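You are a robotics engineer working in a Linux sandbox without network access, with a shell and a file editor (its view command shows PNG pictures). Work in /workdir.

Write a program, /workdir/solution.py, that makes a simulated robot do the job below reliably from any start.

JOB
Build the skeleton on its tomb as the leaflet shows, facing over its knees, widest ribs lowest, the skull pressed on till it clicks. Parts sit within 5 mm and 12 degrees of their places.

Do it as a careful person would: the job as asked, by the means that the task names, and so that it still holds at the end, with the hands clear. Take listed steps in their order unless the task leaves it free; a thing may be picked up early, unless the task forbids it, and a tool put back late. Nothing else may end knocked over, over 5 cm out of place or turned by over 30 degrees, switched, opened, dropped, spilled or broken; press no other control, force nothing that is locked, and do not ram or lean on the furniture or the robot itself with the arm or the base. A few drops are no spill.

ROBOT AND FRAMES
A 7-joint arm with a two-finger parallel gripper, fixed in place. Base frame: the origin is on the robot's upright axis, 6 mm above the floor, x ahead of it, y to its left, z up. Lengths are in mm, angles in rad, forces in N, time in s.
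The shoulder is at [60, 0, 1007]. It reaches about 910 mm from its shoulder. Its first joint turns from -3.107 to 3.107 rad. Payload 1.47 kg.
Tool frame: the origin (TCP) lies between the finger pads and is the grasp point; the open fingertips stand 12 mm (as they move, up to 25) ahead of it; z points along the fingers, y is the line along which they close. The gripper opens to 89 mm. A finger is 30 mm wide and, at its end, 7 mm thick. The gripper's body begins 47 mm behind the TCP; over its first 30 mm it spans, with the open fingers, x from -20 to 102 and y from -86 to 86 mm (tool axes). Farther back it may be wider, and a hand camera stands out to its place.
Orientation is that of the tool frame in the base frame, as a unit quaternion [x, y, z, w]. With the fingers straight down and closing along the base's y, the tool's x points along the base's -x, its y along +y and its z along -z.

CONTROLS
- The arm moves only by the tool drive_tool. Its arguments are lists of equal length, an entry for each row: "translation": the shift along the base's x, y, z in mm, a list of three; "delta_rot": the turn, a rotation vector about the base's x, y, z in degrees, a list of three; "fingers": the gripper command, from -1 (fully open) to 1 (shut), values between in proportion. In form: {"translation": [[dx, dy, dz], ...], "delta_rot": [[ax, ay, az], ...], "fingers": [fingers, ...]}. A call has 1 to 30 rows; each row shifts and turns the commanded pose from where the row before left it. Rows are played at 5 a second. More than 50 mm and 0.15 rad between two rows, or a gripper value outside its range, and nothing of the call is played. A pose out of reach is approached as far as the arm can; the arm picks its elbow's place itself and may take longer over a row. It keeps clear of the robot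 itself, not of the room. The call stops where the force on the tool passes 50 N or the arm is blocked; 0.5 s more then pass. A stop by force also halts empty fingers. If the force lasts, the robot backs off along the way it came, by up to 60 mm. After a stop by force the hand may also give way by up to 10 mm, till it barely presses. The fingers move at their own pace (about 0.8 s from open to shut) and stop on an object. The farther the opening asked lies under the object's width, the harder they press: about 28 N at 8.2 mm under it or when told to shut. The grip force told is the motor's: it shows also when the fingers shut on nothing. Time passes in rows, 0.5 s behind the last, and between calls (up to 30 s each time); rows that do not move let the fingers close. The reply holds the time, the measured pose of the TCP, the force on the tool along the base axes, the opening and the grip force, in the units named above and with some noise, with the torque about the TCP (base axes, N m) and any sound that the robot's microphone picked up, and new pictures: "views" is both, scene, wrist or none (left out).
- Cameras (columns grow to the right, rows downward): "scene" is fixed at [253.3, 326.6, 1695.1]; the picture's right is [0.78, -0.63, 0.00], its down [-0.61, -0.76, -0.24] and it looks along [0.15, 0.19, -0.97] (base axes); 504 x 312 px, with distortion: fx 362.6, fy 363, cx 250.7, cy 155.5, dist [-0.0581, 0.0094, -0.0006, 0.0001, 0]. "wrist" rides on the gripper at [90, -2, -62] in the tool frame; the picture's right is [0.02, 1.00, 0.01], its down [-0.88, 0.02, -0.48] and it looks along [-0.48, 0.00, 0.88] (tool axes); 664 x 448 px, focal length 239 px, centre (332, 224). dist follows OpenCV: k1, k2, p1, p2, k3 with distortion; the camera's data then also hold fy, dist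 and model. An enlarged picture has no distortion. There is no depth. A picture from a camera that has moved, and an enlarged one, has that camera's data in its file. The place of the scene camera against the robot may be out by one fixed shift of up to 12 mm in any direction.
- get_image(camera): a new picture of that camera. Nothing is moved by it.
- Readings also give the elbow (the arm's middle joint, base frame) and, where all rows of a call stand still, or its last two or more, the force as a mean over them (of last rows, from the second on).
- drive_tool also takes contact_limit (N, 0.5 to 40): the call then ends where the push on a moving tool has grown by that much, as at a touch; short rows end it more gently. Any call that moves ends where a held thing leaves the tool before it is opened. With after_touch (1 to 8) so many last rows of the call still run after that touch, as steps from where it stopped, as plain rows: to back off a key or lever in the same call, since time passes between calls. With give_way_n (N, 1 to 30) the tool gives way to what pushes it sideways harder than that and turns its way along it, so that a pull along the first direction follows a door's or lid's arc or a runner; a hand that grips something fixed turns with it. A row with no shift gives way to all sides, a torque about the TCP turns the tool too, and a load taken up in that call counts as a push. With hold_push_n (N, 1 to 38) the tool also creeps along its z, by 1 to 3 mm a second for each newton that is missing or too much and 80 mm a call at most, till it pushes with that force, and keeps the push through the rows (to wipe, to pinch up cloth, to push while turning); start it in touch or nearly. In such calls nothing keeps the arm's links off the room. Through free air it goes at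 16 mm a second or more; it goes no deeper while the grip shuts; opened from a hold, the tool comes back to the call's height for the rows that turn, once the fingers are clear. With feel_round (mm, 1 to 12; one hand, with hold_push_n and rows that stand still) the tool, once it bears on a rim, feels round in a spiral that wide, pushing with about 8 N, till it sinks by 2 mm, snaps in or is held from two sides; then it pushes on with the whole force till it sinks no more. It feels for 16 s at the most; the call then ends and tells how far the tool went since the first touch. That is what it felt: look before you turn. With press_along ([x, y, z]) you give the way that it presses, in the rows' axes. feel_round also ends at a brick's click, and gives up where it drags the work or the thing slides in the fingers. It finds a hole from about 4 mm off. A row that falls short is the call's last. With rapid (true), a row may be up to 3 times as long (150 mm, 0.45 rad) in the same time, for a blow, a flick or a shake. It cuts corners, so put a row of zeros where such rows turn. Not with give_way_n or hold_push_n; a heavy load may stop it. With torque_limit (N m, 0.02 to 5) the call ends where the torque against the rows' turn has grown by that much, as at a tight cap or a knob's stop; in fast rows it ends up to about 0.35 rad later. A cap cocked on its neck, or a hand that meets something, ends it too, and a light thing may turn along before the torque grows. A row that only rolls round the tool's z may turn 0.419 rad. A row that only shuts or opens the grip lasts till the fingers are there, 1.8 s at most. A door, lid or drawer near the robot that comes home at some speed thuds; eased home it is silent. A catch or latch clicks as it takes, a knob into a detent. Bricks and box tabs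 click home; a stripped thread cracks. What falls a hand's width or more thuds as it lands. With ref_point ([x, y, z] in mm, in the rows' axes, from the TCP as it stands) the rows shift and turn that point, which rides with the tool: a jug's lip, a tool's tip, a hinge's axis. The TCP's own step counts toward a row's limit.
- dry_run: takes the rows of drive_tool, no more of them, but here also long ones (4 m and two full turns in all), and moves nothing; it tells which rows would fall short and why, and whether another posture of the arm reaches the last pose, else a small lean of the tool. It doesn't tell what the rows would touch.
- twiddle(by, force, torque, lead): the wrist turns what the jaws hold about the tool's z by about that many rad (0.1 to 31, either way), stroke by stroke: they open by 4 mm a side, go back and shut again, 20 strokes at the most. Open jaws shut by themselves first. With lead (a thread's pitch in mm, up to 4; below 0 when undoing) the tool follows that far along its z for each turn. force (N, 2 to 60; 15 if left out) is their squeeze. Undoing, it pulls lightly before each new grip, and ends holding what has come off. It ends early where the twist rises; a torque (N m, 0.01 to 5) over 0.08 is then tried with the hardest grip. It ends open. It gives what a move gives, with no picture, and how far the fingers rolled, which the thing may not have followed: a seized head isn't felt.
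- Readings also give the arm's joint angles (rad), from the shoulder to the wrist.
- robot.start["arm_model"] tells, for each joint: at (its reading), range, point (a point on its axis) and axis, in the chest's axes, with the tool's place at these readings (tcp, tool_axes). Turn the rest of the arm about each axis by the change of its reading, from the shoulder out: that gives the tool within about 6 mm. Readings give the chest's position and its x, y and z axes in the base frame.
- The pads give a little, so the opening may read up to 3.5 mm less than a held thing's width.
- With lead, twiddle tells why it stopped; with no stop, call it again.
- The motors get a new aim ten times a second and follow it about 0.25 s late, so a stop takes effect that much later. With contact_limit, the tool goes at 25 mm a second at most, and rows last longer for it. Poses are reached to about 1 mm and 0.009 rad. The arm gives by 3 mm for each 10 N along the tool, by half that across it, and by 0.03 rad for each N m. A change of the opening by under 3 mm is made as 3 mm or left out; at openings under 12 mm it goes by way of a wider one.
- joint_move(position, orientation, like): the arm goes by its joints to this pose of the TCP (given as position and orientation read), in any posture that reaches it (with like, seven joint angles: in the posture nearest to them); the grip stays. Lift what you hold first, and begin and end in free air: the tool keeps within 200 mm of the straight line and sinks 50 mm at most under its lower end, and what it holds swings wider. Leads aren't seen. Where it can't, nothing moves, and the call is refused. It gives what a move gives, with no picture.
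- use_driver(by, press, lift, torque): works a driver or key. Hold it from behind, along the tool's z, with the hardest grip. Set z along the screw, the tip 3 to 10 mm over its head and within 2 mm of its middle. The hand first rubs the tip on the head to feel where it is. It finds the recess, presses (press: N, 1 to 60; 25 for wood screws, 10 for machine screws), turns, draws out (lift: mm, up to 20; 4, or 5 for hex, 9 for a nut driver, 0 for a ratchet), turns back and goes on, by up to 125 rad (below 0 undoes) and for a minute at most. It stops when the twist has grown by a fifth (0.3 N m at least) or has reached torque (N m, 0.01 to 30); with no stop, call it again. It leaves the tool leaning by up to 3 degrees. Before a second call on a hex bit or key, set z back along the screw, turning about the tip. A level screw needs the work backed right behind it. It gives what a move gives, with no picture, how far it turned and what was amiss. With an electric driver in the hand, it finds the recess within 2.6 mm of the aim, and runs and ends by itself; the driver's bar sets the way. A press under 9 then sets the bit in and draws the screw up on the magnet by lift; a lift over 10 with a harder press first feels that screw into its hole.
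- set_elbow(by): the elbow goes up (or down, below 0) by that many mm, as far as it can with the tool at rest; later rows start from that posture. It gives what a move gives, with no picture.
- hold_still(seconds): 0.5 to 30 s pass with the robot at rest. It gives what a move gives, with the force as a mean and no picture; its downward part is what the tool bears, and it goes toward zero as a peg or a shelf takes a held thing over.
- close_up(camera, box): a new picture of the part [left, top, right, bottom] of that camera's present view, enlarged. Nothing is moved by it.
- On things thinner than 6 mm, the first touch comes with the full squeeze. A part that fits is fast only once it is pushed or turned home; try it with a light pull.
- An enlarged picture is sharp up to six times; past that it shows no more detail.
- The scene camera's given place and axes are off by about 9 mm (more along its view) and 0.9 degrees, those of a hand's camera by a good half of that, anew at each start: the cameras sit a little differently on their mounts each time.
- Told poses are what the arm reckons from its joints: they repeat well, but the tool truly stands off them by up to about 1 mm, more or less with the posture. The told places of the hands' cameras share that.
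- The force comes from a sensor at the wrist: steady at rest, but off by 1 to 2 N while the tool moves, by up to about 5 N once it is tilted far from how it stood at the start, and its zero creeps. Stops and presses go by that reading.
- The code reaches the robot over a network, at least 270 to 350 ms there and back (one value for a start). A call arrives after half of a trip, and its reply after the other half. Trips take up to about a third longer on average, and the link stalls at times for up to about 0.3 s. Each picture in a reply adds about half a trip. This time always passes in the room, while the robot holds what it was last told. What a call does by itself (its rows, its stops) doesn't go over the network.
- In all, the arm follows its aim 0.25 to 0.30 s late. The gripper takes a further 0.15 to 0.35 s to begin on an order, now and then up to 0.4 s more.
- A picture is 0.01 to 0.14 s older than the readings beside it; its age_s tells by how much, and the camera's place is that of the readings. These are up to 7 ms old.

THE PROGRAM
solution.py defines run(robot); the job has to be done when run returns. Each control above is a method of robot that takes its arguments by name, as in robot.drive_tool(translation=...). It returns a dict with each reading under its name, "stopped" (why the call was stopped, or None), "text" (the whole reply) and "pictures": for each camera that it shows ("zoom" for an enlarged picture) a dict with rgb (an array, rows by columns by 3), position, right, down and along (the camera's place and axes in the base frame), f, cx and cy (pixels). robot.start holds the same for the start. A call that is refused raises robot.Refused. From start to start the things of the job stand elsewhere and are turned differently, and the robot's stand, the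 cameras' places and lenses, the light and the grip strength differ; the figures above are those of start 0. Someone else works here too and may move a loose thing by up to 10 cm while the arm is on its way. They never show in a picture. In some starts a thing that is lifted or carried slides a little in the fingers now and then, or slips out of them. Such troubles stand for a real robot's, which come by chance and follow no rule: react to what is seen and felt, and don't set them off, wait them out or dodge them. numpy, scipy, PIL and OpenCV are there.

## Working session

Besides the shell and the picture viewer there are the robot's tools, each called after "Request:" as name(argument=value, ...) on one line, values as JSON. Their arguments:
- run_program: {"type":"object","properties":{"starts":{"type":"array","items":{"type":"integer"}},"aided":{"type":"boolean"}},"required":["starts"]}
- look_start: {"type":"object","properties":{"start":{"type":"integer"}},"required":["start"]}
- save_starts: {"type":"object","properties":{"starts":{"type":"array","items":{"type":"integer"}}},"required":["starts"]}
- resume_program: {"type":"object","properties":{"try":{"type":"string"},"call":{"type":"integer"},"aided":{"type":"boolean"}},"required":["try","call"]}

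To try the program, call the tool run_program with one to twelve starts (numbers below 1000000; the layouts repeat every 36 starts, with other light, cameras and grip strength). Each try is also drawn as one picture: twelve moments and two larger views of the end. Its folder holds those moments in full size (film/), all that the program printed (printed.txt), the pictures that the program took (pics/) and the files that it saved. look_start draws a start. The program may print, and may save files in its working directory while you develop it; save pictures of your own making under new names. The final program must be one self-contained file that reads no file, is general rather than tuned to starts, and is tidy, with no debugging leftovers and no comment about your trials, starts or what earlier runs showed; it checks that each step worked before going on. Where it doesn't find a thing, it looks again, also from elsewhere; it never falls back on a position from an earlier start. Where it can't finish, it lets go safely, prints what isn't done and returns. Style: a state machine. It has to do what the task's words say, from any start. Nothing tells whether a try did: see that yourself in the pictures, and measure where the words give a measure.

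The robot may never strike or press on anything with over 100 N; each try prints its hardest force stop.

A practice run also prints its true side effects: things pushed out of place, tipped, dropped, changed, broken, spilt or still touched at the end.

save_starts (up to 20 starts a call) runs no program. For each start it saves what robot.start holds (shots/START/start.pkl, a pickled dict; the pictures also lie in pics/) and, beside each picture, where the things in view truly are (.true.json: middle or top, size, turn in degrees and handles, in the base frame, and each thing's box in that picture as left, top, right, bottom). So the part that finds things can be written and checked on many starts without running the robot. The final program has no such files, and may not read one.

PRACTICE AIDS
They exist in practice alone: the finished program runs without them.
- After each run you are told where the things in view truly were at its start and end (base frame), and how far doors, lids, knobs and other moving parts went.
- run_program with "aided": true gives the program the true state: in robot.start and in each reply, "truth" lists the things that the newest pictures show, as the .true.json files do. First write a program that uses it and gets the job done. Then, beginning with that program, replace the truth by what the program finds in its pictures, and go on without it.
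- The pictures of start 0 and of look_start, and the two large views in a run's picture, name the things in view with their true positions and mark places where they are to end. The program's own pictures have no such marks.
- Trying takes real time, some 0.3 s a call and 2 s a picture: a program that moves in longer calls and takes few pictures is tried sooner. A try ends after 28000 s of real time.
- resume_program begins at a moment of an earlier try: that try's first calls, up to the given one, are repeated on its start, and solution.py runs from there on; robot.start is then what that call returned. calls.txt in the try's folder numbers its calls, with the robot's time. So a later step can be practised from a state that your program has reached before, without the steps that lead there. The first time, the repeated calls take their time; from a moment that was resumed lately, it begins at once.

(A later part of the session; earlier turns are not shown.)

```bash
cd /workdir && ls && wc -l src/* && cat mk.sh && cat src/10_geometry.py src/20_shapes.py src/22_kit.py
```

```text
__pycache__
dev
mk.sh
mont.py
ov.py
pics
runs
shots
show.py
solution.py
src
start0
tmp
  103 src/10_geometry.py
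  122 src/20_shapes.py
  151 src/22_kit.py
  111 src/25_hand.py
  235 src/30_vision.py
  228 src/35_search.py
  105 src/40_scene.py
  310 src/45_planner.py
  116 src/50_arm.py
  125 src/60_survey.py
  368 src/70_builder.py
 1974 total
#!/bin/bash
# mk.sh [extra files]: build solution.py from src (+ dev extras)
cd /workdir; cat src/*.py "$@" > solution.py; python3 -m py_compile solution.py
import itertools
from collections import Counter
from dataclasses import dataclass, replace
from enum import Enum, auto
from functools import cached_property

import cv2
import numpy as np
from scipy import ndimage
from scipy.optimize import least_squares
from scipy.spatial import ConvexHull, cKDTree
from scipy.spatial.transform import Rotation

UP = np.array([0.0, 0.0, 1.0])
inv = np.linalg.inv
norm = np.linalg.norm


# ---------------------------------------------------------------- geometry
# A pose is a 4 x 4 matrix. Lengths are in mm, angles in degrees unless said otherwise.

def pose(position=(0, 0, 0), rotation=None):
    result = np.eye(4)
    result[:3, 3] = position
    if rotation is not None:
        result[:3, :3] = rotation
    return result


def shift(x=0.0, y=0.0, z=0.0):
    return pose((x, y, z))


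def turn(axis, degrees):
    return pose(rotation=Rotation.from_euler(axis, degrees, degrees=True).as_matrix())


def standing(position, yaw):
    return pose(position) @ turn("z", yaw)


def apply(frame, points):
    return np.asarray(points, float) @ frame[:3, :3].T + frame[:3, 3]


def yaw_of(frame):
    return np.degrees(np.arctan2(frame[1, 0], frame[0, 0]))


def lean_of(frame):
    return np.degrees(np.arccos(np.clip(frame[2, 2], -1, 1)))


def rotation_between(start, end):
    """The rotation vector (base axes, degrees) that takes one pose's axes to another's."""
    return Rotation.from_matrix(end[:3, :3] @ start[:3, :3].T).as_rotvec(degrees=True)


def distance(one, other):
    return norm(one[:3, 3] - other[:3, 3])


def between(start, end, share):
    """The start pose, shifted by a share of the way to the end pose."""
    return pose(share * (end[:3, 3] - start[:3, 3])) @ start


def worst(costs):
    """The highest of the costs; none is worked out after an endless one."""
    highest = 0.0
    for cost in costs:
        highest = max(highest, cost)
        if highest == np.inf:
            break
    return highest


def flat_tree(points):
    return cKDTree(points[:, :2])


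def flat_gap(tree, points):
    """The least distance, seen from above and up to 100, between a tree's points and others."""
    return min(tree.query(points[:, :2], distance_upper_bound=100)[0].min(initial=100), 100)


def wrap(degrees):
    return (degrees + 180.0) % 360.0 - 180.0


def unit(vectors):
    return vectors / np.maximum(norm(vectors, axis=-1, keepdims=True), 1e-9)


def heading(degrees):
    return np.array([np.cos(np.radians(degrees)), np.sin(np.radians(degrees)), 0.0])


def circle(count):
    angles = np.arange(count) * 2 * np.pi / count
    return np.c_[np.cos(angles), np.sin(angles)]


# ---------------------------------------------------------------- shapes

class Solid:
    """The convex hull of some ellipsoids, each given as (centre, radius or three radii)."""

    def __init__(self, *ellipsoids, traced=True):
        self.centres = np.array([centre for centre, _ in ellipsoids], float)
        self.radii = np.maximum([np.ones(3) * radii for _, radii in ellipsoids], 0.01)
        self.traced = traced

    def skin(self, spacing):
        """Points all over the surface."""
        ways = unit(np.array([w for w in itertools.product(range(-2, 3), repeat=3) if any(w)], float))
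        cloud = (self.centres + self.radii * ways[:, None]).reshape(-1, 3)
        points = []
        for corners in cloud[ConvexHull(cloud).simplices]:
            steps = int(np.ceil(norm(corners - np.roll(corners, 1, 0), axis=1).max() / spacing * 1.5))
            i, j = np.triu_indices(steps + 1)
            points.append(np.c_[i, j - i, steps - j] @ corners / steps)
        return np.vstack(points)


@dataclass
class Rim:
    """A sharp edge, seen when one of its faces looks at the camera. A dark rim is a
    closed loop round something dark, anticlockwise as seen from outside."""
    points: np.ndarray
    faces: list
    dark: bool = False
    weight: float = 1.0
    painted: bool = False

    def faces_eye(self, eye):
        return (np.array(self.faces) @ unit(eye - self.points.mean(0))).max() > (0.3 if self.dark else 0.03)


class Shape:
    """A union of solids, with its sharp edges."""

    RING = circle(40)

    def __init__(self, solids, rims=()):
        self.solids, self.rims, self.cloud = solids, rims, None
        self.centres = np.vstack([solid.centres for solid in solids])[:, None]
        self.radii = np.vstack([solid.radii for solid in solids])[:, None]
        self.ends = np.cumsum([len(solid.centres) for solid in solids])[:-1] * len(self.RING)

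    def grazing_points(self, eye):
        """For each solid, where lines of sight from the eye graze its ellipsoids."""
        to_eye = (eye - self.centres) / self.radii
        far = np.maximum(norm(to_eye, axis=2, keepdims=True), 1.001)
        first = unit(np.cross(to_eye, [0.36, 0.8, 0.48]))
        ring = self.RING[:, :1] * first + self.RING[:, 1:] * np.cross(to_eye / far, first)
        points = self.centres + self.radii * (to_eye / far ** 2 + ring * np.sqrt(1 - far ** -2))
        return np.split(points.reshape(-1, 3), self.ends)

    def skin(self):
        """Points about 3 mm apart on the surface."""
        if self.cloud is None:
            points = np.vstack([solid.skin(3.0) for solid in self.solids])
            points = points[np.argsort(-norm(points - points.mean(0), axis=1))]
            self.cloud = points[np.unique(np.round(points / 3.0), axis=0, return_index=True)[1]]
        return self.cloud


def ball(centre, radii, **options):
    return Solid((centre, radii), **options)


def rod(start, end, radius, end_radius=None, **options):
    return Solid((start, radius), (end, radius if end_radius is None else end_radius), **options)


def drum(x, y, low, high, across, along=None, **options):
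    radii = (across, along or across, 0)
    return rod((x, y, low), (x, y, high), radii, **options)


def box_corners(low, high):
    return np.array(list(itertools.product(*zip(low, high))), float)


def block(corners, **options):
    return Solid(*[(corner, 0) for corner in corners], **options)


def square(x, y, z, half, half_y=None):
    signs = np.array([(1, 1), (-1, 1), (-1, -1), (1, -1), (1, 1)])
    return np.c_[signs * (half, half_y or half) + (x, y), np.full(5, z)]


def socket(x, y, z, half, weight=4.0):
    return Rim(square(x, y, z, half), [UP], dark=True, weight=weight)


def bore(x, height, half):
    """Both mouths of a square hole that goes right through."""
    return [socket(x, 0, height, half), Rim(square(x, 0, 0, half)[::-1], [-UP], dark=True, weight=4.0)]


def dark_oval(centre, radii, yaw, pitch):
    frame = standing(centre, yaw) @ turn("x", 90 + pitch)
    loop = np.c_[circle(24) * radii, np.zeros(24)]
    return Rim(apply(frame, np.r_[loop, loop[:1]]), [frame[:3, 2]], dark=True, weight=1.5, painted=True)


def arc(x, y, z, radius, start=0, end=360):
    return Rim(np.array([(x, y, z) + radius * heading(a) for a in np.linspace(start, end, 41)]), [UP])


def box_rims(x, y, half_x, half_y, low, high, foot=True):
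    """The edges of an upright box."""
    top, bottom = square(x, y, high, half_x, half_y), square(x, y, low, half_x, half_y)
    rims = []
    for k in range(4):
        side, before = heading(90 * k + 90), heading(90 * k)
        rims += [Rim(top[k:k + 2], [UP]), Rim(np.array([top[k], bottom[k]]), [side, before])]
        if foot:
            rims.append(Rim(bottom[k:k + 2], [side], weight=0.3))
    return rims


# ---------------------------------------------------------------- the kit
# Shapes are at the kit's nominal size; its scale is measured at each start. The origin of
# a bone is where its hole or peg meets its seat, z is up and the front is toward -y.

TOP = 70.0
POST = np.array([0.0, 14.0, 179.0])
PEG_LENGTH = 13.0
CRANIUM = (0.0, -3.1, 27.0)


def tomb_shape():
    foot, neck, tip = square(0, 14, TOP, 3.5), square(0, 14, POST[2] - 3.8, 3.5), square(*POST, 1.8)
    rims = box_rims(0, 0, 60, 40, 0, TOP) + [socket(x, -14, TOP, 3.2) for x in (21, -21)]
    rims += [Rim(np.array([foot[k], neck[k]]), [heading(90 * k), heading(90 * k + 90)]) for k in range(4)]
    return Shape([block(box_corners((-60, -40, 0), (60, 40, TOP)), traced=False),
                  block(np.r_[foot, neck, tip], traced=False)], rims + [Rim(tip, [UP], weight=3.0)])


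def holder_shape():
    return Shape([block(box_corners((-45, -62.5, 0), (45, 62.5, TOP)), traced=False)],
                 box_rims(0, 0, 45, 62.5, 0, TOP))


def peg():
    return block(np.r_[square(0, 0, 2, 3.04), square(0, 0, 2 - PEG_LENGTH, 3.04), square(0, 0, -PEG_LENGTH, 2.0)])


def leg_shape():
    shin = [((side * x, y, z), 2.85) for side in (1, -1) for x, y, z in ((2.85, -50, 9), (3.3, -54.2, -55.4))]
    foot = [((0, -55.5, -55.8), 2.1), ((4.8, -73.4, -60.3), 2.2), ((-4.8, -73.4, -60.3), 2.2)]
    return Shape([peg(), ball((0, 0, 8), 8.1), rod((0, 0, 8), (0, -48, 9), 5.9), Solid(*shin), Solid(*foot),
                  rod((2.35, -49.9, 9.05), (-2.35, -49.9, 9.05), 6.15), ball((0, -54.2, -55.4), 5.7)])


def arm_shape():
    forearm = [((x + side * 2, 0, z), 4.4) for side in (1, -1) for x, z in ((30.65, 15.6), (35.95, 42.85))]
    digits = [rod((36, 0, 43.4), (36 + x, 0, z), 1.8)
              for x, z in ((-10.2, 55.95), (-5.2, 63.1), (0, 65.5), (5.2, 63.1), (10.2, 55.95))]
    return Shape([peg(), ball((0, 0, 7.6), 7.6), rod((0, 0, 7.6), (30, 0, 12.6), 5.05), ball((30, 0, 12.6), 6.9),
                  Solid(*forearm), ball((36, 0, 47.6), (7.65, 5.4, 7.1))] + digits)


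def pelvis_shape():
    solids = [drum(0, 0, 0, 20, 10.3)]
    for side in (1, -1):
        solids += [Solid(((side * 16.8, 0, 20), (11, 5.7, 0)), ((side * 16.4, 0, 14.6), (11.5, 7.2, 4)),
                         ((side * 14, 0, 8), (8, 5, 2))), ball((side * 11.4, 0, 4.5), (7.7, 10.7, 4.5))]
    return Shape(solids, bore(0, 20, 3.75) + [arc(0, 0, 20, 10.4, 35, 145), arc(0, 0, 20, 10.4, 215, 325)])


def vertebra_shape():
    flanges = [Solid(((0, 0, z), (9.2, 9.2, 0)), ((0, 0, z + 1.5), (10.3, 10.3, 0)), ((0, 0, z + 3), (9.2, 9.2, 0)))
               for z in (0, 8)]
    return Shape(flanges + [drum(0, 0, 0, 11, 8)], bore(0, 11, 3.75) + [arc(0, 0, 11, 9.2)])


def rib_shape(half_width, half_depth):
    ring = circle(20) * (half_width, half_depth) - (0, half_depth)
    solids = [rod((*p, z), (*q, z), 2.55) for z in (3, 11) for p, q in zip(ring, np.roll(ring, 1, 0))]
    return Shape(solids + [drum(0, 0, 0, 14, 8.75), drum(0, -2 * half_depth, 0, 14, 4.75, 3.7)],
                 bore(0, 14, 3.75) + [arc(0, 0, 14, 8.75)])


def shoulder_shape():
    solids = [drum(0, 0, 0, 13, 8.75)]
    rims = bore(0, 13, 3.75) + [arc(0, 0, 13, 8.75, 40, 140), arc(0, 0, 13, 8.75, 220, 320)]
    for side, outward in ((1, 0), (-1, 180)):
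        solids += [drum(side * 34, 0, 0, 13, 8.15), rod((side * 6, 0, 6.5), (side * 28, 0, 6.5), (1, 7, 6.5), (1, 5, 6.4))]
        rims += bore(side * 34, 13, 3.2) + [arc(side * 34, 0, 13, 8.15, outward - 150, outward + 150)]
    return Shape(solids, rims)


def skull_shape():
    solids = [ball(CRANIUM, (20.3, 21.75, 19)), drum(0, 0, 0, 14, 9.4),
              Solid(((0, -11.4, 5.6), (13.25, 12.8, 5.6)), ((0, -10.9, 0), (11.6, 12.0, 0)))]
    rims = [dark_oval((0, -22.85, 17.55), (1.85, 2.55), 0, 9), bore(0, 0, 3.8)[1]]
    for side in (1, -1):
        solids.append(ball((side * 12.4, -16, 18), 6.0))
        rims.append(dark_oval((side * 8.75, -21.85, 27.6), (5.35, 5.85), side * 26.5, -3.5))
    return Shape(solids, rims)


class Kind(Shape):
    """A kind of bone.

    holds: where it can be gripped: a point between the pads, the line they close along, a cost.
    best_seen_from: where the camera should be while the bone is held.
    symmetries: the turns about z after which it is the same.
    tumbles_about: fallen over, it has this axis either level or upright."""

    def __init__(self, name, shape, holds, best_seen_from=UP, symmetries=(0,), tumbles_about="z", pegged=False):
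        super().__init__(shape.solids, shape.rims)
        self.name, self.holds, self.best_seen_from = name, holds, unit(np.array(best_seen_from, float))
        self.symmetries, self.tumbles_about, self.pegged = symmetries, tumbles_about, pegged

    def attitudes(self, fallen):
        """Turns that cover the ways in which it may lie."""
        tips = [np.eye(4)]
        if fallen:
            tips += [turn("x", angle) for angle in (90, 180, 270)] + [turn("y", angle) for angle in (90, 270)]
            if self.tumbles_about == "any":
                tips += [turn("x", lean) @ turn("z", angle) for lean in range(25, 180, 26) for angle in range(0, 360, 30)]
            elif self.tumbles_about == "z":
                tips += [turn("x", 90) @ turn("z", angle) for angle in range(45, 360, 90)]
            else:
                tips += [turn(self.tumbles_about, angle) for angle in range(0, 360, 15) if angle % 90]
        return [turn("z", yaw) @ tip for tip in tips
                for yaw in range(0, 360 if fallen else 360 // len(self.symmetries), 15)]


X, Y = np.eye(3)[:2]


def rib_kind(name, half_width, half_depth):
    holds = [((0, -half_depth, 9), heading(angle), {0: 0, 90: 0.3}.get(angle, 3)) for angle in range(0, 180, 15)]
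    return Kind(name, rib_shape(half_width, half_depth), holds)


def skull_holds():
    lines = [unit(np.array(line, float)) for line in itertools.product((1, 0, -1), repeat=3) if line > (0, 0, 0)]
    return [(CRANIUM, line, 1 - np.abs(line).max()) for line in lines if abs(line[2]) < 0.9]


TOMB, HOLDER = tomb_shape(), holder_shape()
LEG = Kind("leg", leg_shape(), [((0, -25.5, 8.5), X, 0), ((0, -51.6, -15), Y, 4), ((0, -51.6, -15), X, 4)],
           (0, 1, 1), tumbles_about="x", pegged=True)
ARM = Kind("arm", arm_shape(), [((34.5, 0, 35), Y, 0), ((33.5, 0, 30), (0.98, 0, -0.19), 3)],
           (-1, 0, 1), tumbles_about="y", pegged=True)
PELVIS = Kind("pelvis", pelvis_shape(), [((0, 0, 14), Y, 0), ((0, 0, 16), X, 1)], UP, (0, 180), "x")
VERTEBRA = Kind("vertebra", vertebra_shape(), [((0, 0, 9), heading(angle), 0) for angle in range(0, 180, 30)],
                UP, (0, 90, 180, 270))
WIDE_RIBS = rib_kind("wide ribs", 26.3, 17.0)
MIDDLE_RIBS = rib_kind("middle ribs", 21.3, 15.5)
NARROW_RIBS = rib_kind("narrow ribs", 16.3, 14.0)
SHOULDERS = Kind("shoulder bone", shoulder_shape(), [((0, 0, 8), Y, 0)], UP, (0, 180), "x")
SKULL = Kind("skull", skull_shape(), skull_holds(), (0, -1, 0.8), tumbles_about="any")

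# The leaflet's steps: each bone and its place on the tomb.
STEPS = [(LEG, standing((21, -14, TOP), 0)), (LEG, standing((-21, -14, TOP), 0))]
STEPS += [(kind, shift(0, POST[1], TOP + height)) for kind, height in (
    (PELVIS, 0), (VERTEBRA, 20), (VERTEBRA, 31), (WIDE_RIBS, 42), (MIDDLE_RIBS, 56), (NARROW_RIBS, 70),
    (SHOULDERS, 84), (SKULL, 97))]
STEPS += [(ARM, standing((34, POST[1], TOP + 97), 0)), (ARM, standing((-34, POST[1], TOP + 97), 180))]

HOLDER_SOCKETS = [(24, -44, TOP), (-24, -44, TOP), (-26, 0.3, TOP), (-26, 44.3, TOP)]


def step_of(kind):
    return [kind for kind, _ in STEPS].index(kind)
```

```bash
cd /workdir && cat src/25_hand.py src/40_scene.py src/45_planner.py
```

```text
# ---------------------------------------------------------------- the gripper and the arm

def tip_reach(opening):
    """How far the fingertips stand ahead of the TCP; they swing on 55 mm links."""
    return np.sqrt(55.0 ** 2 - (opening / 2 - 9.0) ** 2) - 30.0


def finger_boxes(opening):
    """Boxes (low corner, high corner; tool frame) round the fingers and their links."""
    half, tip = opening / 2, tip_reach(opening)
    boxes = [((-15.5, half, tip - 41), (15.5, half + 7, tip)),
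             ((-9, half + 7, tip - 48), (9, half + 14, tip - 8)),
             ((-16, half + 4, tip - 56), (16, half + 22, tip - 39)),
             ((-16, half + 4, tip - 68), (16, half + 33, tip - 50)),
             ((-16, min(half + 6, 14 + half / 3), -95), (16, max(half + 36, 55), tip - 62))]
    boxes += [((a[0], -b[1], a[2]), (b[0], -a[1], b[2])) for a, b in boxes]
    return np.array(boxes, float)


def body_boxes(lens):
    """Boxes round the gripper's body, the wrist, and the camera whose lens is at the given place."""
    x, y, z = lens
    return np.array([((-26, -42, -75), (26, 42, -47)), ((-32, -52, -105), (32, 52, -70)),
                     ((-38, -52, -155), (38, 52, -105)), ((-46, -46, -300), (46, 46, -150)),
                     ((-58, -17, -122), (-30, 17, -82)),
                     ((x - 18, y - 14, z - 42), (x + 18, y + 14, z - 3)),
                     ((55, min(y, 0) - 7, z - 56), (x, max(y, 0) + 7, z - 22)),
                     ((30, min(y, 0) - 7, -135), (60, max(y, 0) + 7, -98))], float)


def gap_to_boxes(points, boxes):
    """The least distance from points to boxes, up to 25; below zero if a point lies inside one."""
    for axis in (1, 0, 2):
        points = points[(points[:, axis] > boxes[:, 0, axis].min() - 25) & (points[:, axis] < boxes[:, 1, axis].max() + 25)]
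    if not len(points):
        return 25.0
    middle, half = boxes.mean(1).astype(np.float32), np.ptp(boxes, axis=1).astype(np.float32) / 2
    beyond = np.abs(points.T.astype(np.float32)[:, None] - middle.T[..., None]) - half.T[..., None]
    deepest = beyond.max(0).min()
    return float(deepest if deepest < 0 else min(25.0, np.sqrt((np.maximum(beyond, 0) ** 2).sum(0).min())))


def lowest_corner(tool, boxes):
    return tool[2, 3] + (boxes * tool[2, :3]).min(1).sum(1).min()


class Kinematics:
    """The arm's joints, from the model that the robot tells at the start."""

    STRETCHED = 0.62

    def __init__(self, start):
        model = start["arm_model"]
        chest = pose(start["chest position"], np.array(start["chest axes"]).T)
        self.zero = np.array(model["at"])
        self.low, self.high = np.array(model["range"]).T
        self.points = apply(chest, model["point"])
        self.axes = unit(np.array(model["axis"]) @ chest[:3, :3].T)
        self.crosses = np.array([np.cross(np.eye(3), axis) for axis in self.axes])
        self.tool = chest @ pose(model["tcp"], Rotation.from_matrix(np.array(model["tool_axes"]).T).as_matrix())
        self.shoulder = self.points[1]

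    def bearing(self, point):
        return np.degrees(np.arctan2(point[1] - self.shoulder[1], point[0] - self.shoulder[0]))

    def reach(self, points):
        return norm((points - self.shoulder)[..., :2], axis=-1)

    def forward(self, joints):
        """The tool's pose, and a point on each joint's axis and its direction."""
        angles = (joints - self.zero)[:, None, None]
        turns = np.eye(3) + np.sin(angles) * self.crosses + (1 - np.cos(angles)) * (self.crosses @ self.crosses)
        rotation, offset, points, axes = np.eye(3), np.zeros(3), [], []
        for point, axis, joint in zip(self.points, self.axes, turns):
            points.append(rotation @ point + offset)
            axes.append(rotation @ axis)
            rotation = rotation @ joint
            offset = points[-1] - rotation @ point
        return pose(offset, rotation) @ self.tool, np.array(points), np.array(axes)

    def solve(self, tool, swivel=0.0):
        """The joint angles for a pose with the third joint at swivel (rad), or None."""
        wrist = apply(tool, (0, 0, -247))
        if norm(wrist - self.shoulder) > 735 or self.reach(wrist) < 190:
            return None
        bearing = self.bearing(wrist)
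        roll = wrap(bearing - np.degrees(np.arctan2(tool[0, 1], -tool[1, 1])))
        joints = np.array([np.radians(bearing) - 0.6 * swivel, 0.3 + 0.6 * abs(swivel), swivel,
                           1.5, -0.8 * swivel, 1.3, np.radians(roll)])
        free = [0, 1, 3, 4, 5, 6]
        for _ in range(25):
            now, points, axes = self.forward(joints)
            error = np.r_[(tool[:3, 3] - now[:3, 3]) / 300, np.radians(rotation_between(now, tool))]
            if np.abs(error).max() < 1e-3:
                joints[6] = np.radians(wrap(np.degrees(joints[6])))
                return joints if self.leeway(joints) > 0.08 and joints[3] > self.STRETCHED else None
            slopes = np.c_[np.cross(axes, now[:3, 3] - points) / 300, axes][free]
            step = np.linalg.solve(slopes @ slopes.T + 1e-3 * np.eye(6), slopes @ error)
            joints[free] += step * min(1.0, 0.5 / np.abs(step).max())
        return None

    def leeway(self, joints):
        """How far (rad) the joints are from the ends of their ranges."""
        return min((joints - self.low).min(), (self.high - joints).min())


def hand_pose(position, camera_side, tilt=0.0):
    """The tool pointing down, its camera toward a heading and then raised by a tilt."""
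    return standing(position, camera_side) @ turn("y", -tilt) @ turn("x", 180)


# ---------------------------------------------------------------- what is on the table

LEAFLET_HEIGHT = 290.0


class Scene:
    """All that is known about the table and the things on it."""

    def __init__(self, middle):
        self.middle = middle
        self.tomb = self.holder = None
        self.loose = []                  # bones on the table or in the holder
        self.placed = {}                 # step number -> the bone's pose in the tomb's frame
        self.clutter = np.zeros((0, 3))  # points on things that are no part of the job
        self.chart = self.inland = self.bare = None

    @property
    def table(self):
        return self.middle[2]

    @property
    def scale(self):
        return self.tomb.scale

    def place(self, step):
        """The bone of a step where it belongs."""
        kind, place = STEPS[step]
        return Body(kind, self.tomb.pose @ pose(place[:3, 3] * self.scale, place[:3, :3]), self.scale)

    def built(self, step):
        """The bone of a finished step where it was last seen."""
        return self.place(step).at(self.tomb.pose @ self.placed[step])

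    def missing(self):
        """The kinds of the bones that are still needed and not found."""
        needed = Counter(kind for step, (kind, _) in enumerate(STEPS) if step not in self.placed)
        return list(needed - Counter(bone.shape for bone in self.loose))

    def points(self, *without, clutter=True):
        """Points on everything, except on the given bodies or the bones of the given steps."""
        bodies = [body for body in [self.tomb, self.holder] + self.loose if body and body not in without]
        bodies += [self.built(step) for step in self.placed if step not in without]
        return np.vstack([body.skin() for body in bodies] + [self.clutter if clutter else self.clutter[:0]])

    def leg_room(self):
        """Points on the legs that are still to come."""
        legs = [self.place(step).skin() for step, (kind, _) in enumerate(STEPS) if kind is LEG and step not in self.placed]
        return np.vstack(legs + [np.zeros((0, 3))])

    def fixtures(self):
        """Points on the things that are not to be moved out of the way."""
        return self.points(self.tomb, *self.placed, *(bone for bone in self.loose if not self.in_holder(bone)))

    def in_holder(self, bone):
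        return bone.shape.pegged and lean_of(bone.pose) < 15 and bone.position[2] > self.table + 0.9 * TOP * self.scale

    def chart_table(self, views):
        """Note where the table is bare and how far each cell is from its edge."""
        self.chart = Chart(self.middle, 520, 4.0)
        layers = [self.chart.lay(view, view.bare) for view in views]
        self.bare = np.nansum(layers, 0) > 0.9
        patches, _ = ndimage.label(ndimage.binary_closing(known_mean(layers) > 0.45))
        top = self.chart.grid[patches == np.bincount(patches[patches > 0]).argmax()]
        self.inland = ndimage.distance_transform_edt(self.chart.hull(top)) * self.chart.grain

    def chart_clutter(self, views):
        """Find the other things: where the table is not bare, as high as no view sees past them.
        The broad ones are leaflets, which lean away from the robot."""
        chart = self.chart
        top = chart.grid[self.inland > 0]
        far = norm(top[:, :2], axis=1)
        back = unit(top[far < far.min() + 30].mean(0) * (1, 1, 0))
        unknown = ~self.bare & chart.hull(np.r_[top, top + 300 * back])
        unknown &= chart.distances(self.points(clutter=False)) > 9
        patches, _ = ndimage.label(ndimage.binary_opening(unknown, iterations=2))
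        heights = np.arange(0, LEAFLET_HEIGHT, 8.0)
        solid = np.zeros(patches.shape + heights.shape, bool)
        for label in np.unique(patches[(self.inland > 12) & (patches > 0)]):
            patch = patches == label
            feet = chart.grid[patch]
            leaflet = ndimage.distance_transform_edt(patch).max() * chart.grain > 85
            stands = np.ones(len(feet), bool)
            for level, height in enumerate(heights if leaflet else heights[heights < 130]):
                if leaflet:
                    stands &= pick(patch, chart.cells(feet - 0.5 * height * back))
                for view in views:
                    pixels = view.project(feet + 0.7 * height * UP)[0]
                    stands &= (pick(view.bare, pixels) == 0) | ((pixels < 0) | (pixels > view.size)).any(1)
                solid[patch, level] = stands
        solid = solid[::2, ::2]
        row, column, level = np.nonzero(solid & ~ndimage.binary_erosion(solid, border_value=1))
        points = chart.grid[2 * row, 2 * column] + heights[level, None] * UP
        self.clutter = points[norm(points[:, :2], axis=1) < 1000]

    def edge_distance(self, points):
        return pick(self.inland, self.chart.cells(points))

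    def promising_spots(self, views, level):
        """A chart of how likely a bone that is not yet known lies on a level."""
        chart = Chart((*self.middle[:2], level), 520, 4.0)
        bone = known_mean([chart.lay(view, cv2.blur(view.ivory, (3, 3)), 9.0) for view in views])
        bone *= (self.inland > 4) & (chart.distances(self.points(self.tomb, self.holder, clutter=False)) > 6)
        return chart, cv2.GaussianBlur(bone, (0, 0), 2.0) - cv2.GaussianBlur(bone, (0, 0), 9.0)


# ---------------------------------------------------------------- planning

HOVER = 55.0      # the hand waits this far from a grip
AIM_HEIGHT = 12.0  # a bone is lined up this far over the post or socket
PLAY = 11.0       # the fingers open this much wider than a bone
LOOKOUT = 390.0   # the camera's height over the table when it looks round
EASY_REACH = 665.0  # the post must not be farther from the shoulder
STEEPEST = 62.0   # the most that the hand leans
DOWN = turn("x", 180)


@dataclass(eq=False)
class Grip:
    """The tool's pose in a bone's frame, the width between the pads and the middle of the
    hold in the tool's frame."""
    tool: np.ndarray
    width: float
    middle: np.ndarray
    cost: float

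    @property
    def opening(self):
        return min(self.width + PLAY, Arm.WIDEST)


@dataclass(eq=False)
class Goal:
    """Where a bone is to go. For a step of the leaflet it slides down the post or into a socket."""
    pose: np.ndarray
    step: int = None
    slide: float = 0.0
    cost: float = 0.0

    @property
    def retreat(self):
        return max(self.slide + AIM_HEIGHT, HOVER)


@dataclass
class Plan:
    bone: Body
    grip: Grip
    goal: Goal
    pick_swivel: float
    place_swivel: float
    aside: float
    cost: float


def cheapest(options):
    return min(filter(None, options), key=lambda option: option.cost, default=None)


def raised(tool, height):
    return shift(z=height) @ tool


def drawn_back(tool, length):
    return tool @ shift(z=-length)


def aiming(tool, goal, aside):
    """The tool over its place, and so far aside that the camera sees past the bone."""
    return pose((goal.slide + AIM_HEIGHT) * UP - aside * unit(tool[:3, 0] * (1, 1, 0))) @ tool


def grips(bone, table):
    """The ways to take a bone from above as it lies, with the fingertips as deep as its seat and the table let them."""
    skin = bone.shape.skin() * bone.scale
    for (point, line, cost), side, angle in itertools.product(bone.shape.holds, (1, -1), range(0, 360, 5)):
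        across = side * unit(np.array(line, float))
        sideways = unit(np.cross(UP if abs(across[2]) < 0.9 else Y, across))
        held = pose(np.array(point) * bone.scale, np.c_[sideways, across, np.cross(sideways, across)]) @ turn("y", angle)
        lying = shift(z=-table) @ bone.pose @ held
        if lean_of(lying @ DOWN) > STEEPEST or abs(lying[2, 1]) > 0.45:
            continue
        x, y, z = apply(inv(held), skin).T
        on_line = np.ptp(y[np.hypot(x, z) < 4.0])
        floors = np.array([frame[2] for frame in (lying, held) if lean_of(frame @ DOWN) <= STEEPEST])
        unseen = 3 * (1 - held[:3, :3] @ unit(np.array([0.76, 0, -0.65])) @ bone.shape.best_seen_from)
        for along in (0, -5, 5, -9, 9):
            room = floors[:, 3] - along * floors[:, 0] - np.abs(floors[:, :2]) @ (15.5, (on_line + PLAY) / 2 + 8)
            deepest = min(14.0, ((room - 1.3) / -floors[:, 2]).min())
            for depth in np.arange(deepest, 3.0, -3.0):
                covered = y[(np.abs(x + along) < 15.5) & (z < depth + 0.5) & (z > depth - 41)]
                width = np.ptp(covered)
                if width < min(on_line + 2.5, Arm.WIDEST - 4):
                    middle = np.array([along, 0, tip_reach(width) - depth])
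                    yield Grip(held @ shift(y=covered.min() + width / 2) @ pose(-middle), width, middle,
                               cost + unseen + 0.03 * abs(along) + 6 / depth)


class Planner:
    """Finds grips, postures and ways that keep clear of the scene, less the given bodies."""

    def __init__(self, arm, scene, *without, reserved=np.zeros((0, 3))):
        self.model, self.scene, self.mount = arm.model, scene, arm.mount
        self.body = body_boxes(arm.mount[:3, 3])
        self.known = np.r_[scene.points(*without, clutter=False), reserved]
        self.everything = cKDTree(np.r_[self.known, scene.clutter])

    def gaps(self, points, tool, opening):
        """How far the pads, and how far the rest of the hand, are from the points and the table."""
        local, fingers = apply(inv(tool), points), finger_boxes(opening)
        pads, links, body = (min(gap_to_boxes(local, boxes), lowest_corner(tool, boxes) - self.scene.table)
                             for boxes in (fingers[::5], np.delete(fingers, (0, 5), 0), self.body))
        return pads, min(links, body - 2.5)

    def tightness(self, tool, opening):
        """What it costs to have the hand at a pose: endless if it touches something known."""
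        pads, rest = self.gaps(self.known, tool, opening)
        if min(pads, rest) < 1.1:
            return np.inf
        rough = self.gaps(self.scene.clutter, tool, opening)[1]
        return 0.12 * max(8 - rest, 0) + 0.3 * max(8 - rough, 0)

    def forearm_gap(self, joints):
        points = self.model.forward(joints)[1]
        spine = np.r_[np.linspace(points[3], points[5], 10), np.linspace(points[5], points[6], 3)[:2]]
        return self.everything.query(spine, distance_upper_bound=100)[0].min() - 60

    def posture(self, *tools):
        """The least swivel of the elbow with which the arm passes through the poses, or None."""
        for swivel in (0.0, 0.7, -0.7, 1.1, -1.1, 1.35, -1.35, 1.5, -1.5):
            rolls = []
            for tool in tools:
                joints = self.model.solve(tool, swivel)
                if joints is None or self.model.leeway(joints) < 0.3 or self.forearm_gap(joints) < 10:
                    break
                rolls.append(joints[6])
            if len(rolls) == len(tools) and np.ptp(rolls) < 1.5:
                return swivel
        return None

    def taking(self, bone, grip):
        """The cost of a pick, and the swivel for it."""
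        tool = bone.pose @ grip.tool
        hover = drawn_back(tool, HOVER)
        cost = worst(self.tightness(between(tool, hover, share), grip.opening) for share in (0, 0.25, 0.5, 1))
        if cost == np.inf or self.gaps(bone.skin(), tool, grip.width)[1] < 1:
            return np.inf, None
        if any(min(self.gaps(bone.skin(), between(tool, hover, share), grip.opening)) < 1 for share in (0.2, 0.4, 0.7)):
            return np.inf, None
        swivel = self.posture(tool, hover)
        return (np.inf, None) if swivel is None else (cost + 0.8 * abs(swivel), swivel)

    def placing(self, bone, grip, goal):
        """The cost of putting a bone at a goal, the swivel for it and how far aside to aim from."""
        tool = goal.pose @ grip.tool
        tools = [raised(tool, height) for height in np.arange(0, goal.slide + AIM_HEIGHT + 12, 12)]
        tools += [drawn_back(tool, share * goal.retreat) for share in (0.3, 1.0)]
        cost = worst(self.tightness(passed, grip.opening - 4) for passed in tools)
        eye, skin = apply(grip.tool, self.mount[:3, 3]), bone.shape.skin() * bone.scale
        shadow = eye + (skin - eye) * (skin[:, 2].min() - AIM_HEIGHT - eye[2]) / np.minimum(skin[:, 2:] - eye[2], -1)
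        for aside in (np.clip((shadow @ unit(eye * (1, 1, 0))).max() + 14, 15, 50), 0.0) if cost < np.inf else ():
            aim = aiming(tool, goal, aside)
            if self.tightness(aim, grip.width) < np.inf:
                swivel = self.posture(tool, aim, tools[-1])
                if swivel is not None:
                    return cost + 0.8 * abs(swivel) + (aside == 0), swivel, aside
        return np.inf, None, None

    def plan(self, bone, goals, failed=()):
        """The best way to take a bone to one of the goals, unlike the failed grips if possible, or None."""
        options = []
        for grip in grips(bone, self.scene.table):
            tool = bone.pose @ grip.tool
            cost = grip.cost + 2 * sum(norm(rotation_between(grip.tool, other.tool)) < 15 for other in failed)
            for goal in goals:
                leans = np.array([lean_of(tool @ DOWN), lean_of(goal.pose @ grip.tool @ DOWN)])
                if leans[1] <= STEEPEST:
                    options.append((cost + goal.cost + (leans ** 2).sum() / 4000, grip, goal))
        best, picks = None, {}
        for cost, grip, goal in sorted(options, key=lambda option: option[0]):
            if best and cost > best.cost - 0.2:
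                break
            if grip not in picks:
                picks[grip] = self.taking(bone, grip)
            cost += picks[grip][0]
            if cost < (best.cost if best else np.inf):
                more, swivel, aside = self.placing(bone, grip, goal)
                if cost + more < (best.cost if best else np.inf):
                    best = Plan(bone, grip, goal, picks[grip][1], swivel, aside, cost + more)
        return best

    def free_goals(self, bone, attitudes):
        """Goals on clear parts of the table in easy reach, for a bone in any of the attitudes."""
        scene, chart = self.scene, self.scene.chart
        free = np.minimum(chart.distances(np.r_[self.everything.data, scene.leg_room()]), scene.inland + 10)
        merit = np.minimum(free, 100) - 0.15 * np.abs(self.model.reach(chart.grid) - 500)
        merit -= 0.03 * norm(chart.grid - bone.middle, axis=2)
        goals = []
        for rank in range(2):
            spot = chart.peak(merit)
            merit[norm(chart.grid - spot, axis=2) < 60] = -np.inf
            for attitude, yaw in itertools.product(attitudes, range(-135, 181, 45)):
                goals.append(Goal(resting(bone, turn("z", yaw) @ attitude, spot),
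                                  cost=lean_of(attitude) / 10 + rank + abs(yaw) / 300))
        return goals

    def tomb_move(self):
        """The least move that brings the tomb in easy reach with room for its legs: the tool at
        the post before and after."""
        scene, tomb = self.scene, self.scene.tomb
        post = tomb.point(POST)
        farthest = max(EASY_REACH - 10, self.model.reach(post) - 38)
        bulk = np.vstack([tomb.skin()[TOMB.skin()[:, 2] < 1]] + [scene.built(step).skin() for step in scene.placed])[::2]
        room, all_things, fixed = scene.leg_room()[::3], flat_tree(self.everything.data), flat_tree(scene.fixtures())
        margin = min(6, flat_gap(all_things, bulk))
        moves = itertools.product(range(-90, 91, 10), range(-90, 91, 10), range(-81, 82, 9))
        for x, y, yaw in sorted(moves, key=lambda move: (np.hypot(*move[:2]) / 45) ** 4 + (move[2] / 30) ** 4):
            way = np.array([x, y, 0])
            motions = [standing(post + share * way, share * yaw) @ pose(-post) for share in (1, 0.7, 0.4)]
            if (self.model.reach(post + way) > farthest or flat_gap(fixed, apply(motions[0], room)) < 12
                    or scene.edge_distance(apply(motions[0], bulk)).min() < 5
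                    or any(flat_gap(all_things, apply(motion, bulk)) < margin for motion in motions)):
                continue
            for side in range(0, 360, 90):
                tool = hand_pose(post - 20 * UP, yaw_of(tomb.pose) + side)
                tools = (tool, motions[0] @ tool, raised(tool, HOVER), raised(motions[0] @ tool, HOVER))
                if self.posture(*tools) == 0 and worst(self.tightness(passed, 30) for passed in tools) < 0.5:
                    return tools[:2]
        return None

    def nudge(self, bone):
        """A stroke of the shut fingers that pushes a bone into the open: the tool at its start and end."""
        things, skin, middle = flat_tree(self.everything.data), bone.skin(), bone.middle
        ways = [way for way in map(heading, range(0, 360, 20))
                if flat_gap(things, skin + 20 * way) > min(flat_gap(things, skin) - 2, 3)
                and self.scene.edge_distance([middle + 60 * way])[0] > 45]
        for way in sorted(ways, key=lambda way: 0.4 * abs(self.model.reach(middle + 50 * way) - 500)
                          - flat_gap(things, skin + 50 * way)):
            behind = ((middle - skin) @ way)[np.abs(np.cross(skin - middle, way)[:, 2]) < 20].max() + 21
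            for tilt, twist in itertools.product((0, 25, -25), (90, -90, 0, 180)):
                tool = hand_pose(middle - behind * way, np.degrees(np.arctan2(way[1], way[0])) + twist, tilt)
                tool = raised(tool, skin[:, 2].min() + 2.5 - lowest_corner(tool, finger_boxes(0)))
                tools = [pose(length * way) @ tool for length in range(0, 61, 15)] + [raised(tool, HOVER)]
                if worst(self.tightness(passed, 0) for passed in tools) < 1 and self.posture(*tools) == 0:
                    return tools[0], tools[-2]
        raise Setback(f"there is no way to take the {bone.shape.name}")

    def clearance(self, tool, opening, load):
        """How far the hand and its load (points in the tool's frame) are from everything."""
        gap = min(self.gaps(self.everything.data, tool, opening))
        if len(load):
            points = apply(tool, load)
            gap = min(gap, self.everything.query(points, distance_upper_bound=30)[0].min(),
                      points[:, 2].min() - self.scene.table)
        return gap

    def climb(self, tool, swivel, level, opening, load):
        """A pose at a level, over the tool or nearer to the robot, with its joints and how clear the way is."""
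        for inward in (0, 40, 80, 140, 200):
            top = pose(max(level - tool[2, 3], 0) * UP - inward * heading(self.model.bearing(tool[:3, 3]))) @ tool
            joints = self.model.solve(top, swivel)
            if joints is not None:
                shares = np.linspace(0, 1, int(distance(tool, top) / 15) + 2)[1:]
                return top, joints, min(self.clearance(between(tool, top, share), opening, load) for share in shares)
        return None

    def route(self, start, joints, end, swivel, opening, load):
        """The lowest clear way from pose to pose: up, across by the joints, and down.
        Gives the poses and the joints of the part across."""
        best, floor = None, min(start[2, 3], end[2, 3])
        lowest = floor if len(load) else max(floor, self.scene.table + 150)
        for level in np.arange(lowest, max(lowest, self.scene.table + 420) + 1, 35):
            up, down = (self.climb(*where, level, opening, load) for where in ((start, joints[2]), (end, swivel)))
            if up and down:
                up[1][6] += 2 * np.pi * np.round((joints[6] - up[1][6]) / (2 * np.pi))
                steps = np.linspace(up[1], down[1], int((np.abs(down[1] - up[1]) * (30, 30, 15, 20, 12, 15, 8)).max()) + 2)
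                tools = [up[0]] + [self.model.forward(step)[0] for step in steps[1:-1]] + [down[0]]
                gap = min(up[2] + 17, down[2] + 17, *(self.forearm_gap(step) + 8 for step in steps),
                          *(self.clearance(tool, opening, load) for tool in tools))
                if best is None or gap > best[0]:
                    best = gap, tools, steps
                if gap > 18:
                    break
        if best is None:
            raise Setback("the arm has no way there")
        return best[1:]

    def hidden(self, point, eye, radius):
        """Whether something stands between the eye and a thing of that radius at a point."""
        sight = point + unit(eye - point) * np.arange(radius + 35, 300, 10.0)[:, None]
        return self.everything.query(sight, distance_upper_bound=radius)[0].min() < radius

    def in_view(self, point, tool):
        x, y, z = apply(inv(tool @ self.mount), point)
        return abs(x) < 0.9 * z and -0.65 * z < y < 0.2 * z

    def lookout(self, point, eyes):
        """A high pose from which the camera sees a point, from another side than the given eyes did."""
        sides = [UP] + [unit(heading(angle) + slope * UP) for slope in (2.2, 1.15) for angle in range(0, 360, 30)]

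        def cost(side):
            alike = sum(np.exp(6 * (side @ unit(eye - point) - 1)) for eye in eyes)
            return 2 * alike - side[2] + 1.5 * self.hidden(point, point + side, 25)

        for side in sorted(sides, key=cost):
            eye = point + side * (self.scene.table + LOOKOUT - point[2]) / side[2]
            for twist, tilt in itertools.product((0, 70, -70, 125, -125), (30, 10, 50)):
                tool = hand_pose((0, 0, 0), self.model.bearing(eye) + twist, tilt)
                tool[:3, 3] = eye - apply(tool, self.mount[:3, 3])
                if self.in_view(point, tool) and self.clearance(tool, Arm.WIDEST, ()) > 20:
                    joints = self.model.solve(tool)
                    if joints is not None and self.model.leeway(joints) > 0.3:
                        return tool
        raise Setback("a place is out of the camera's sight")
```

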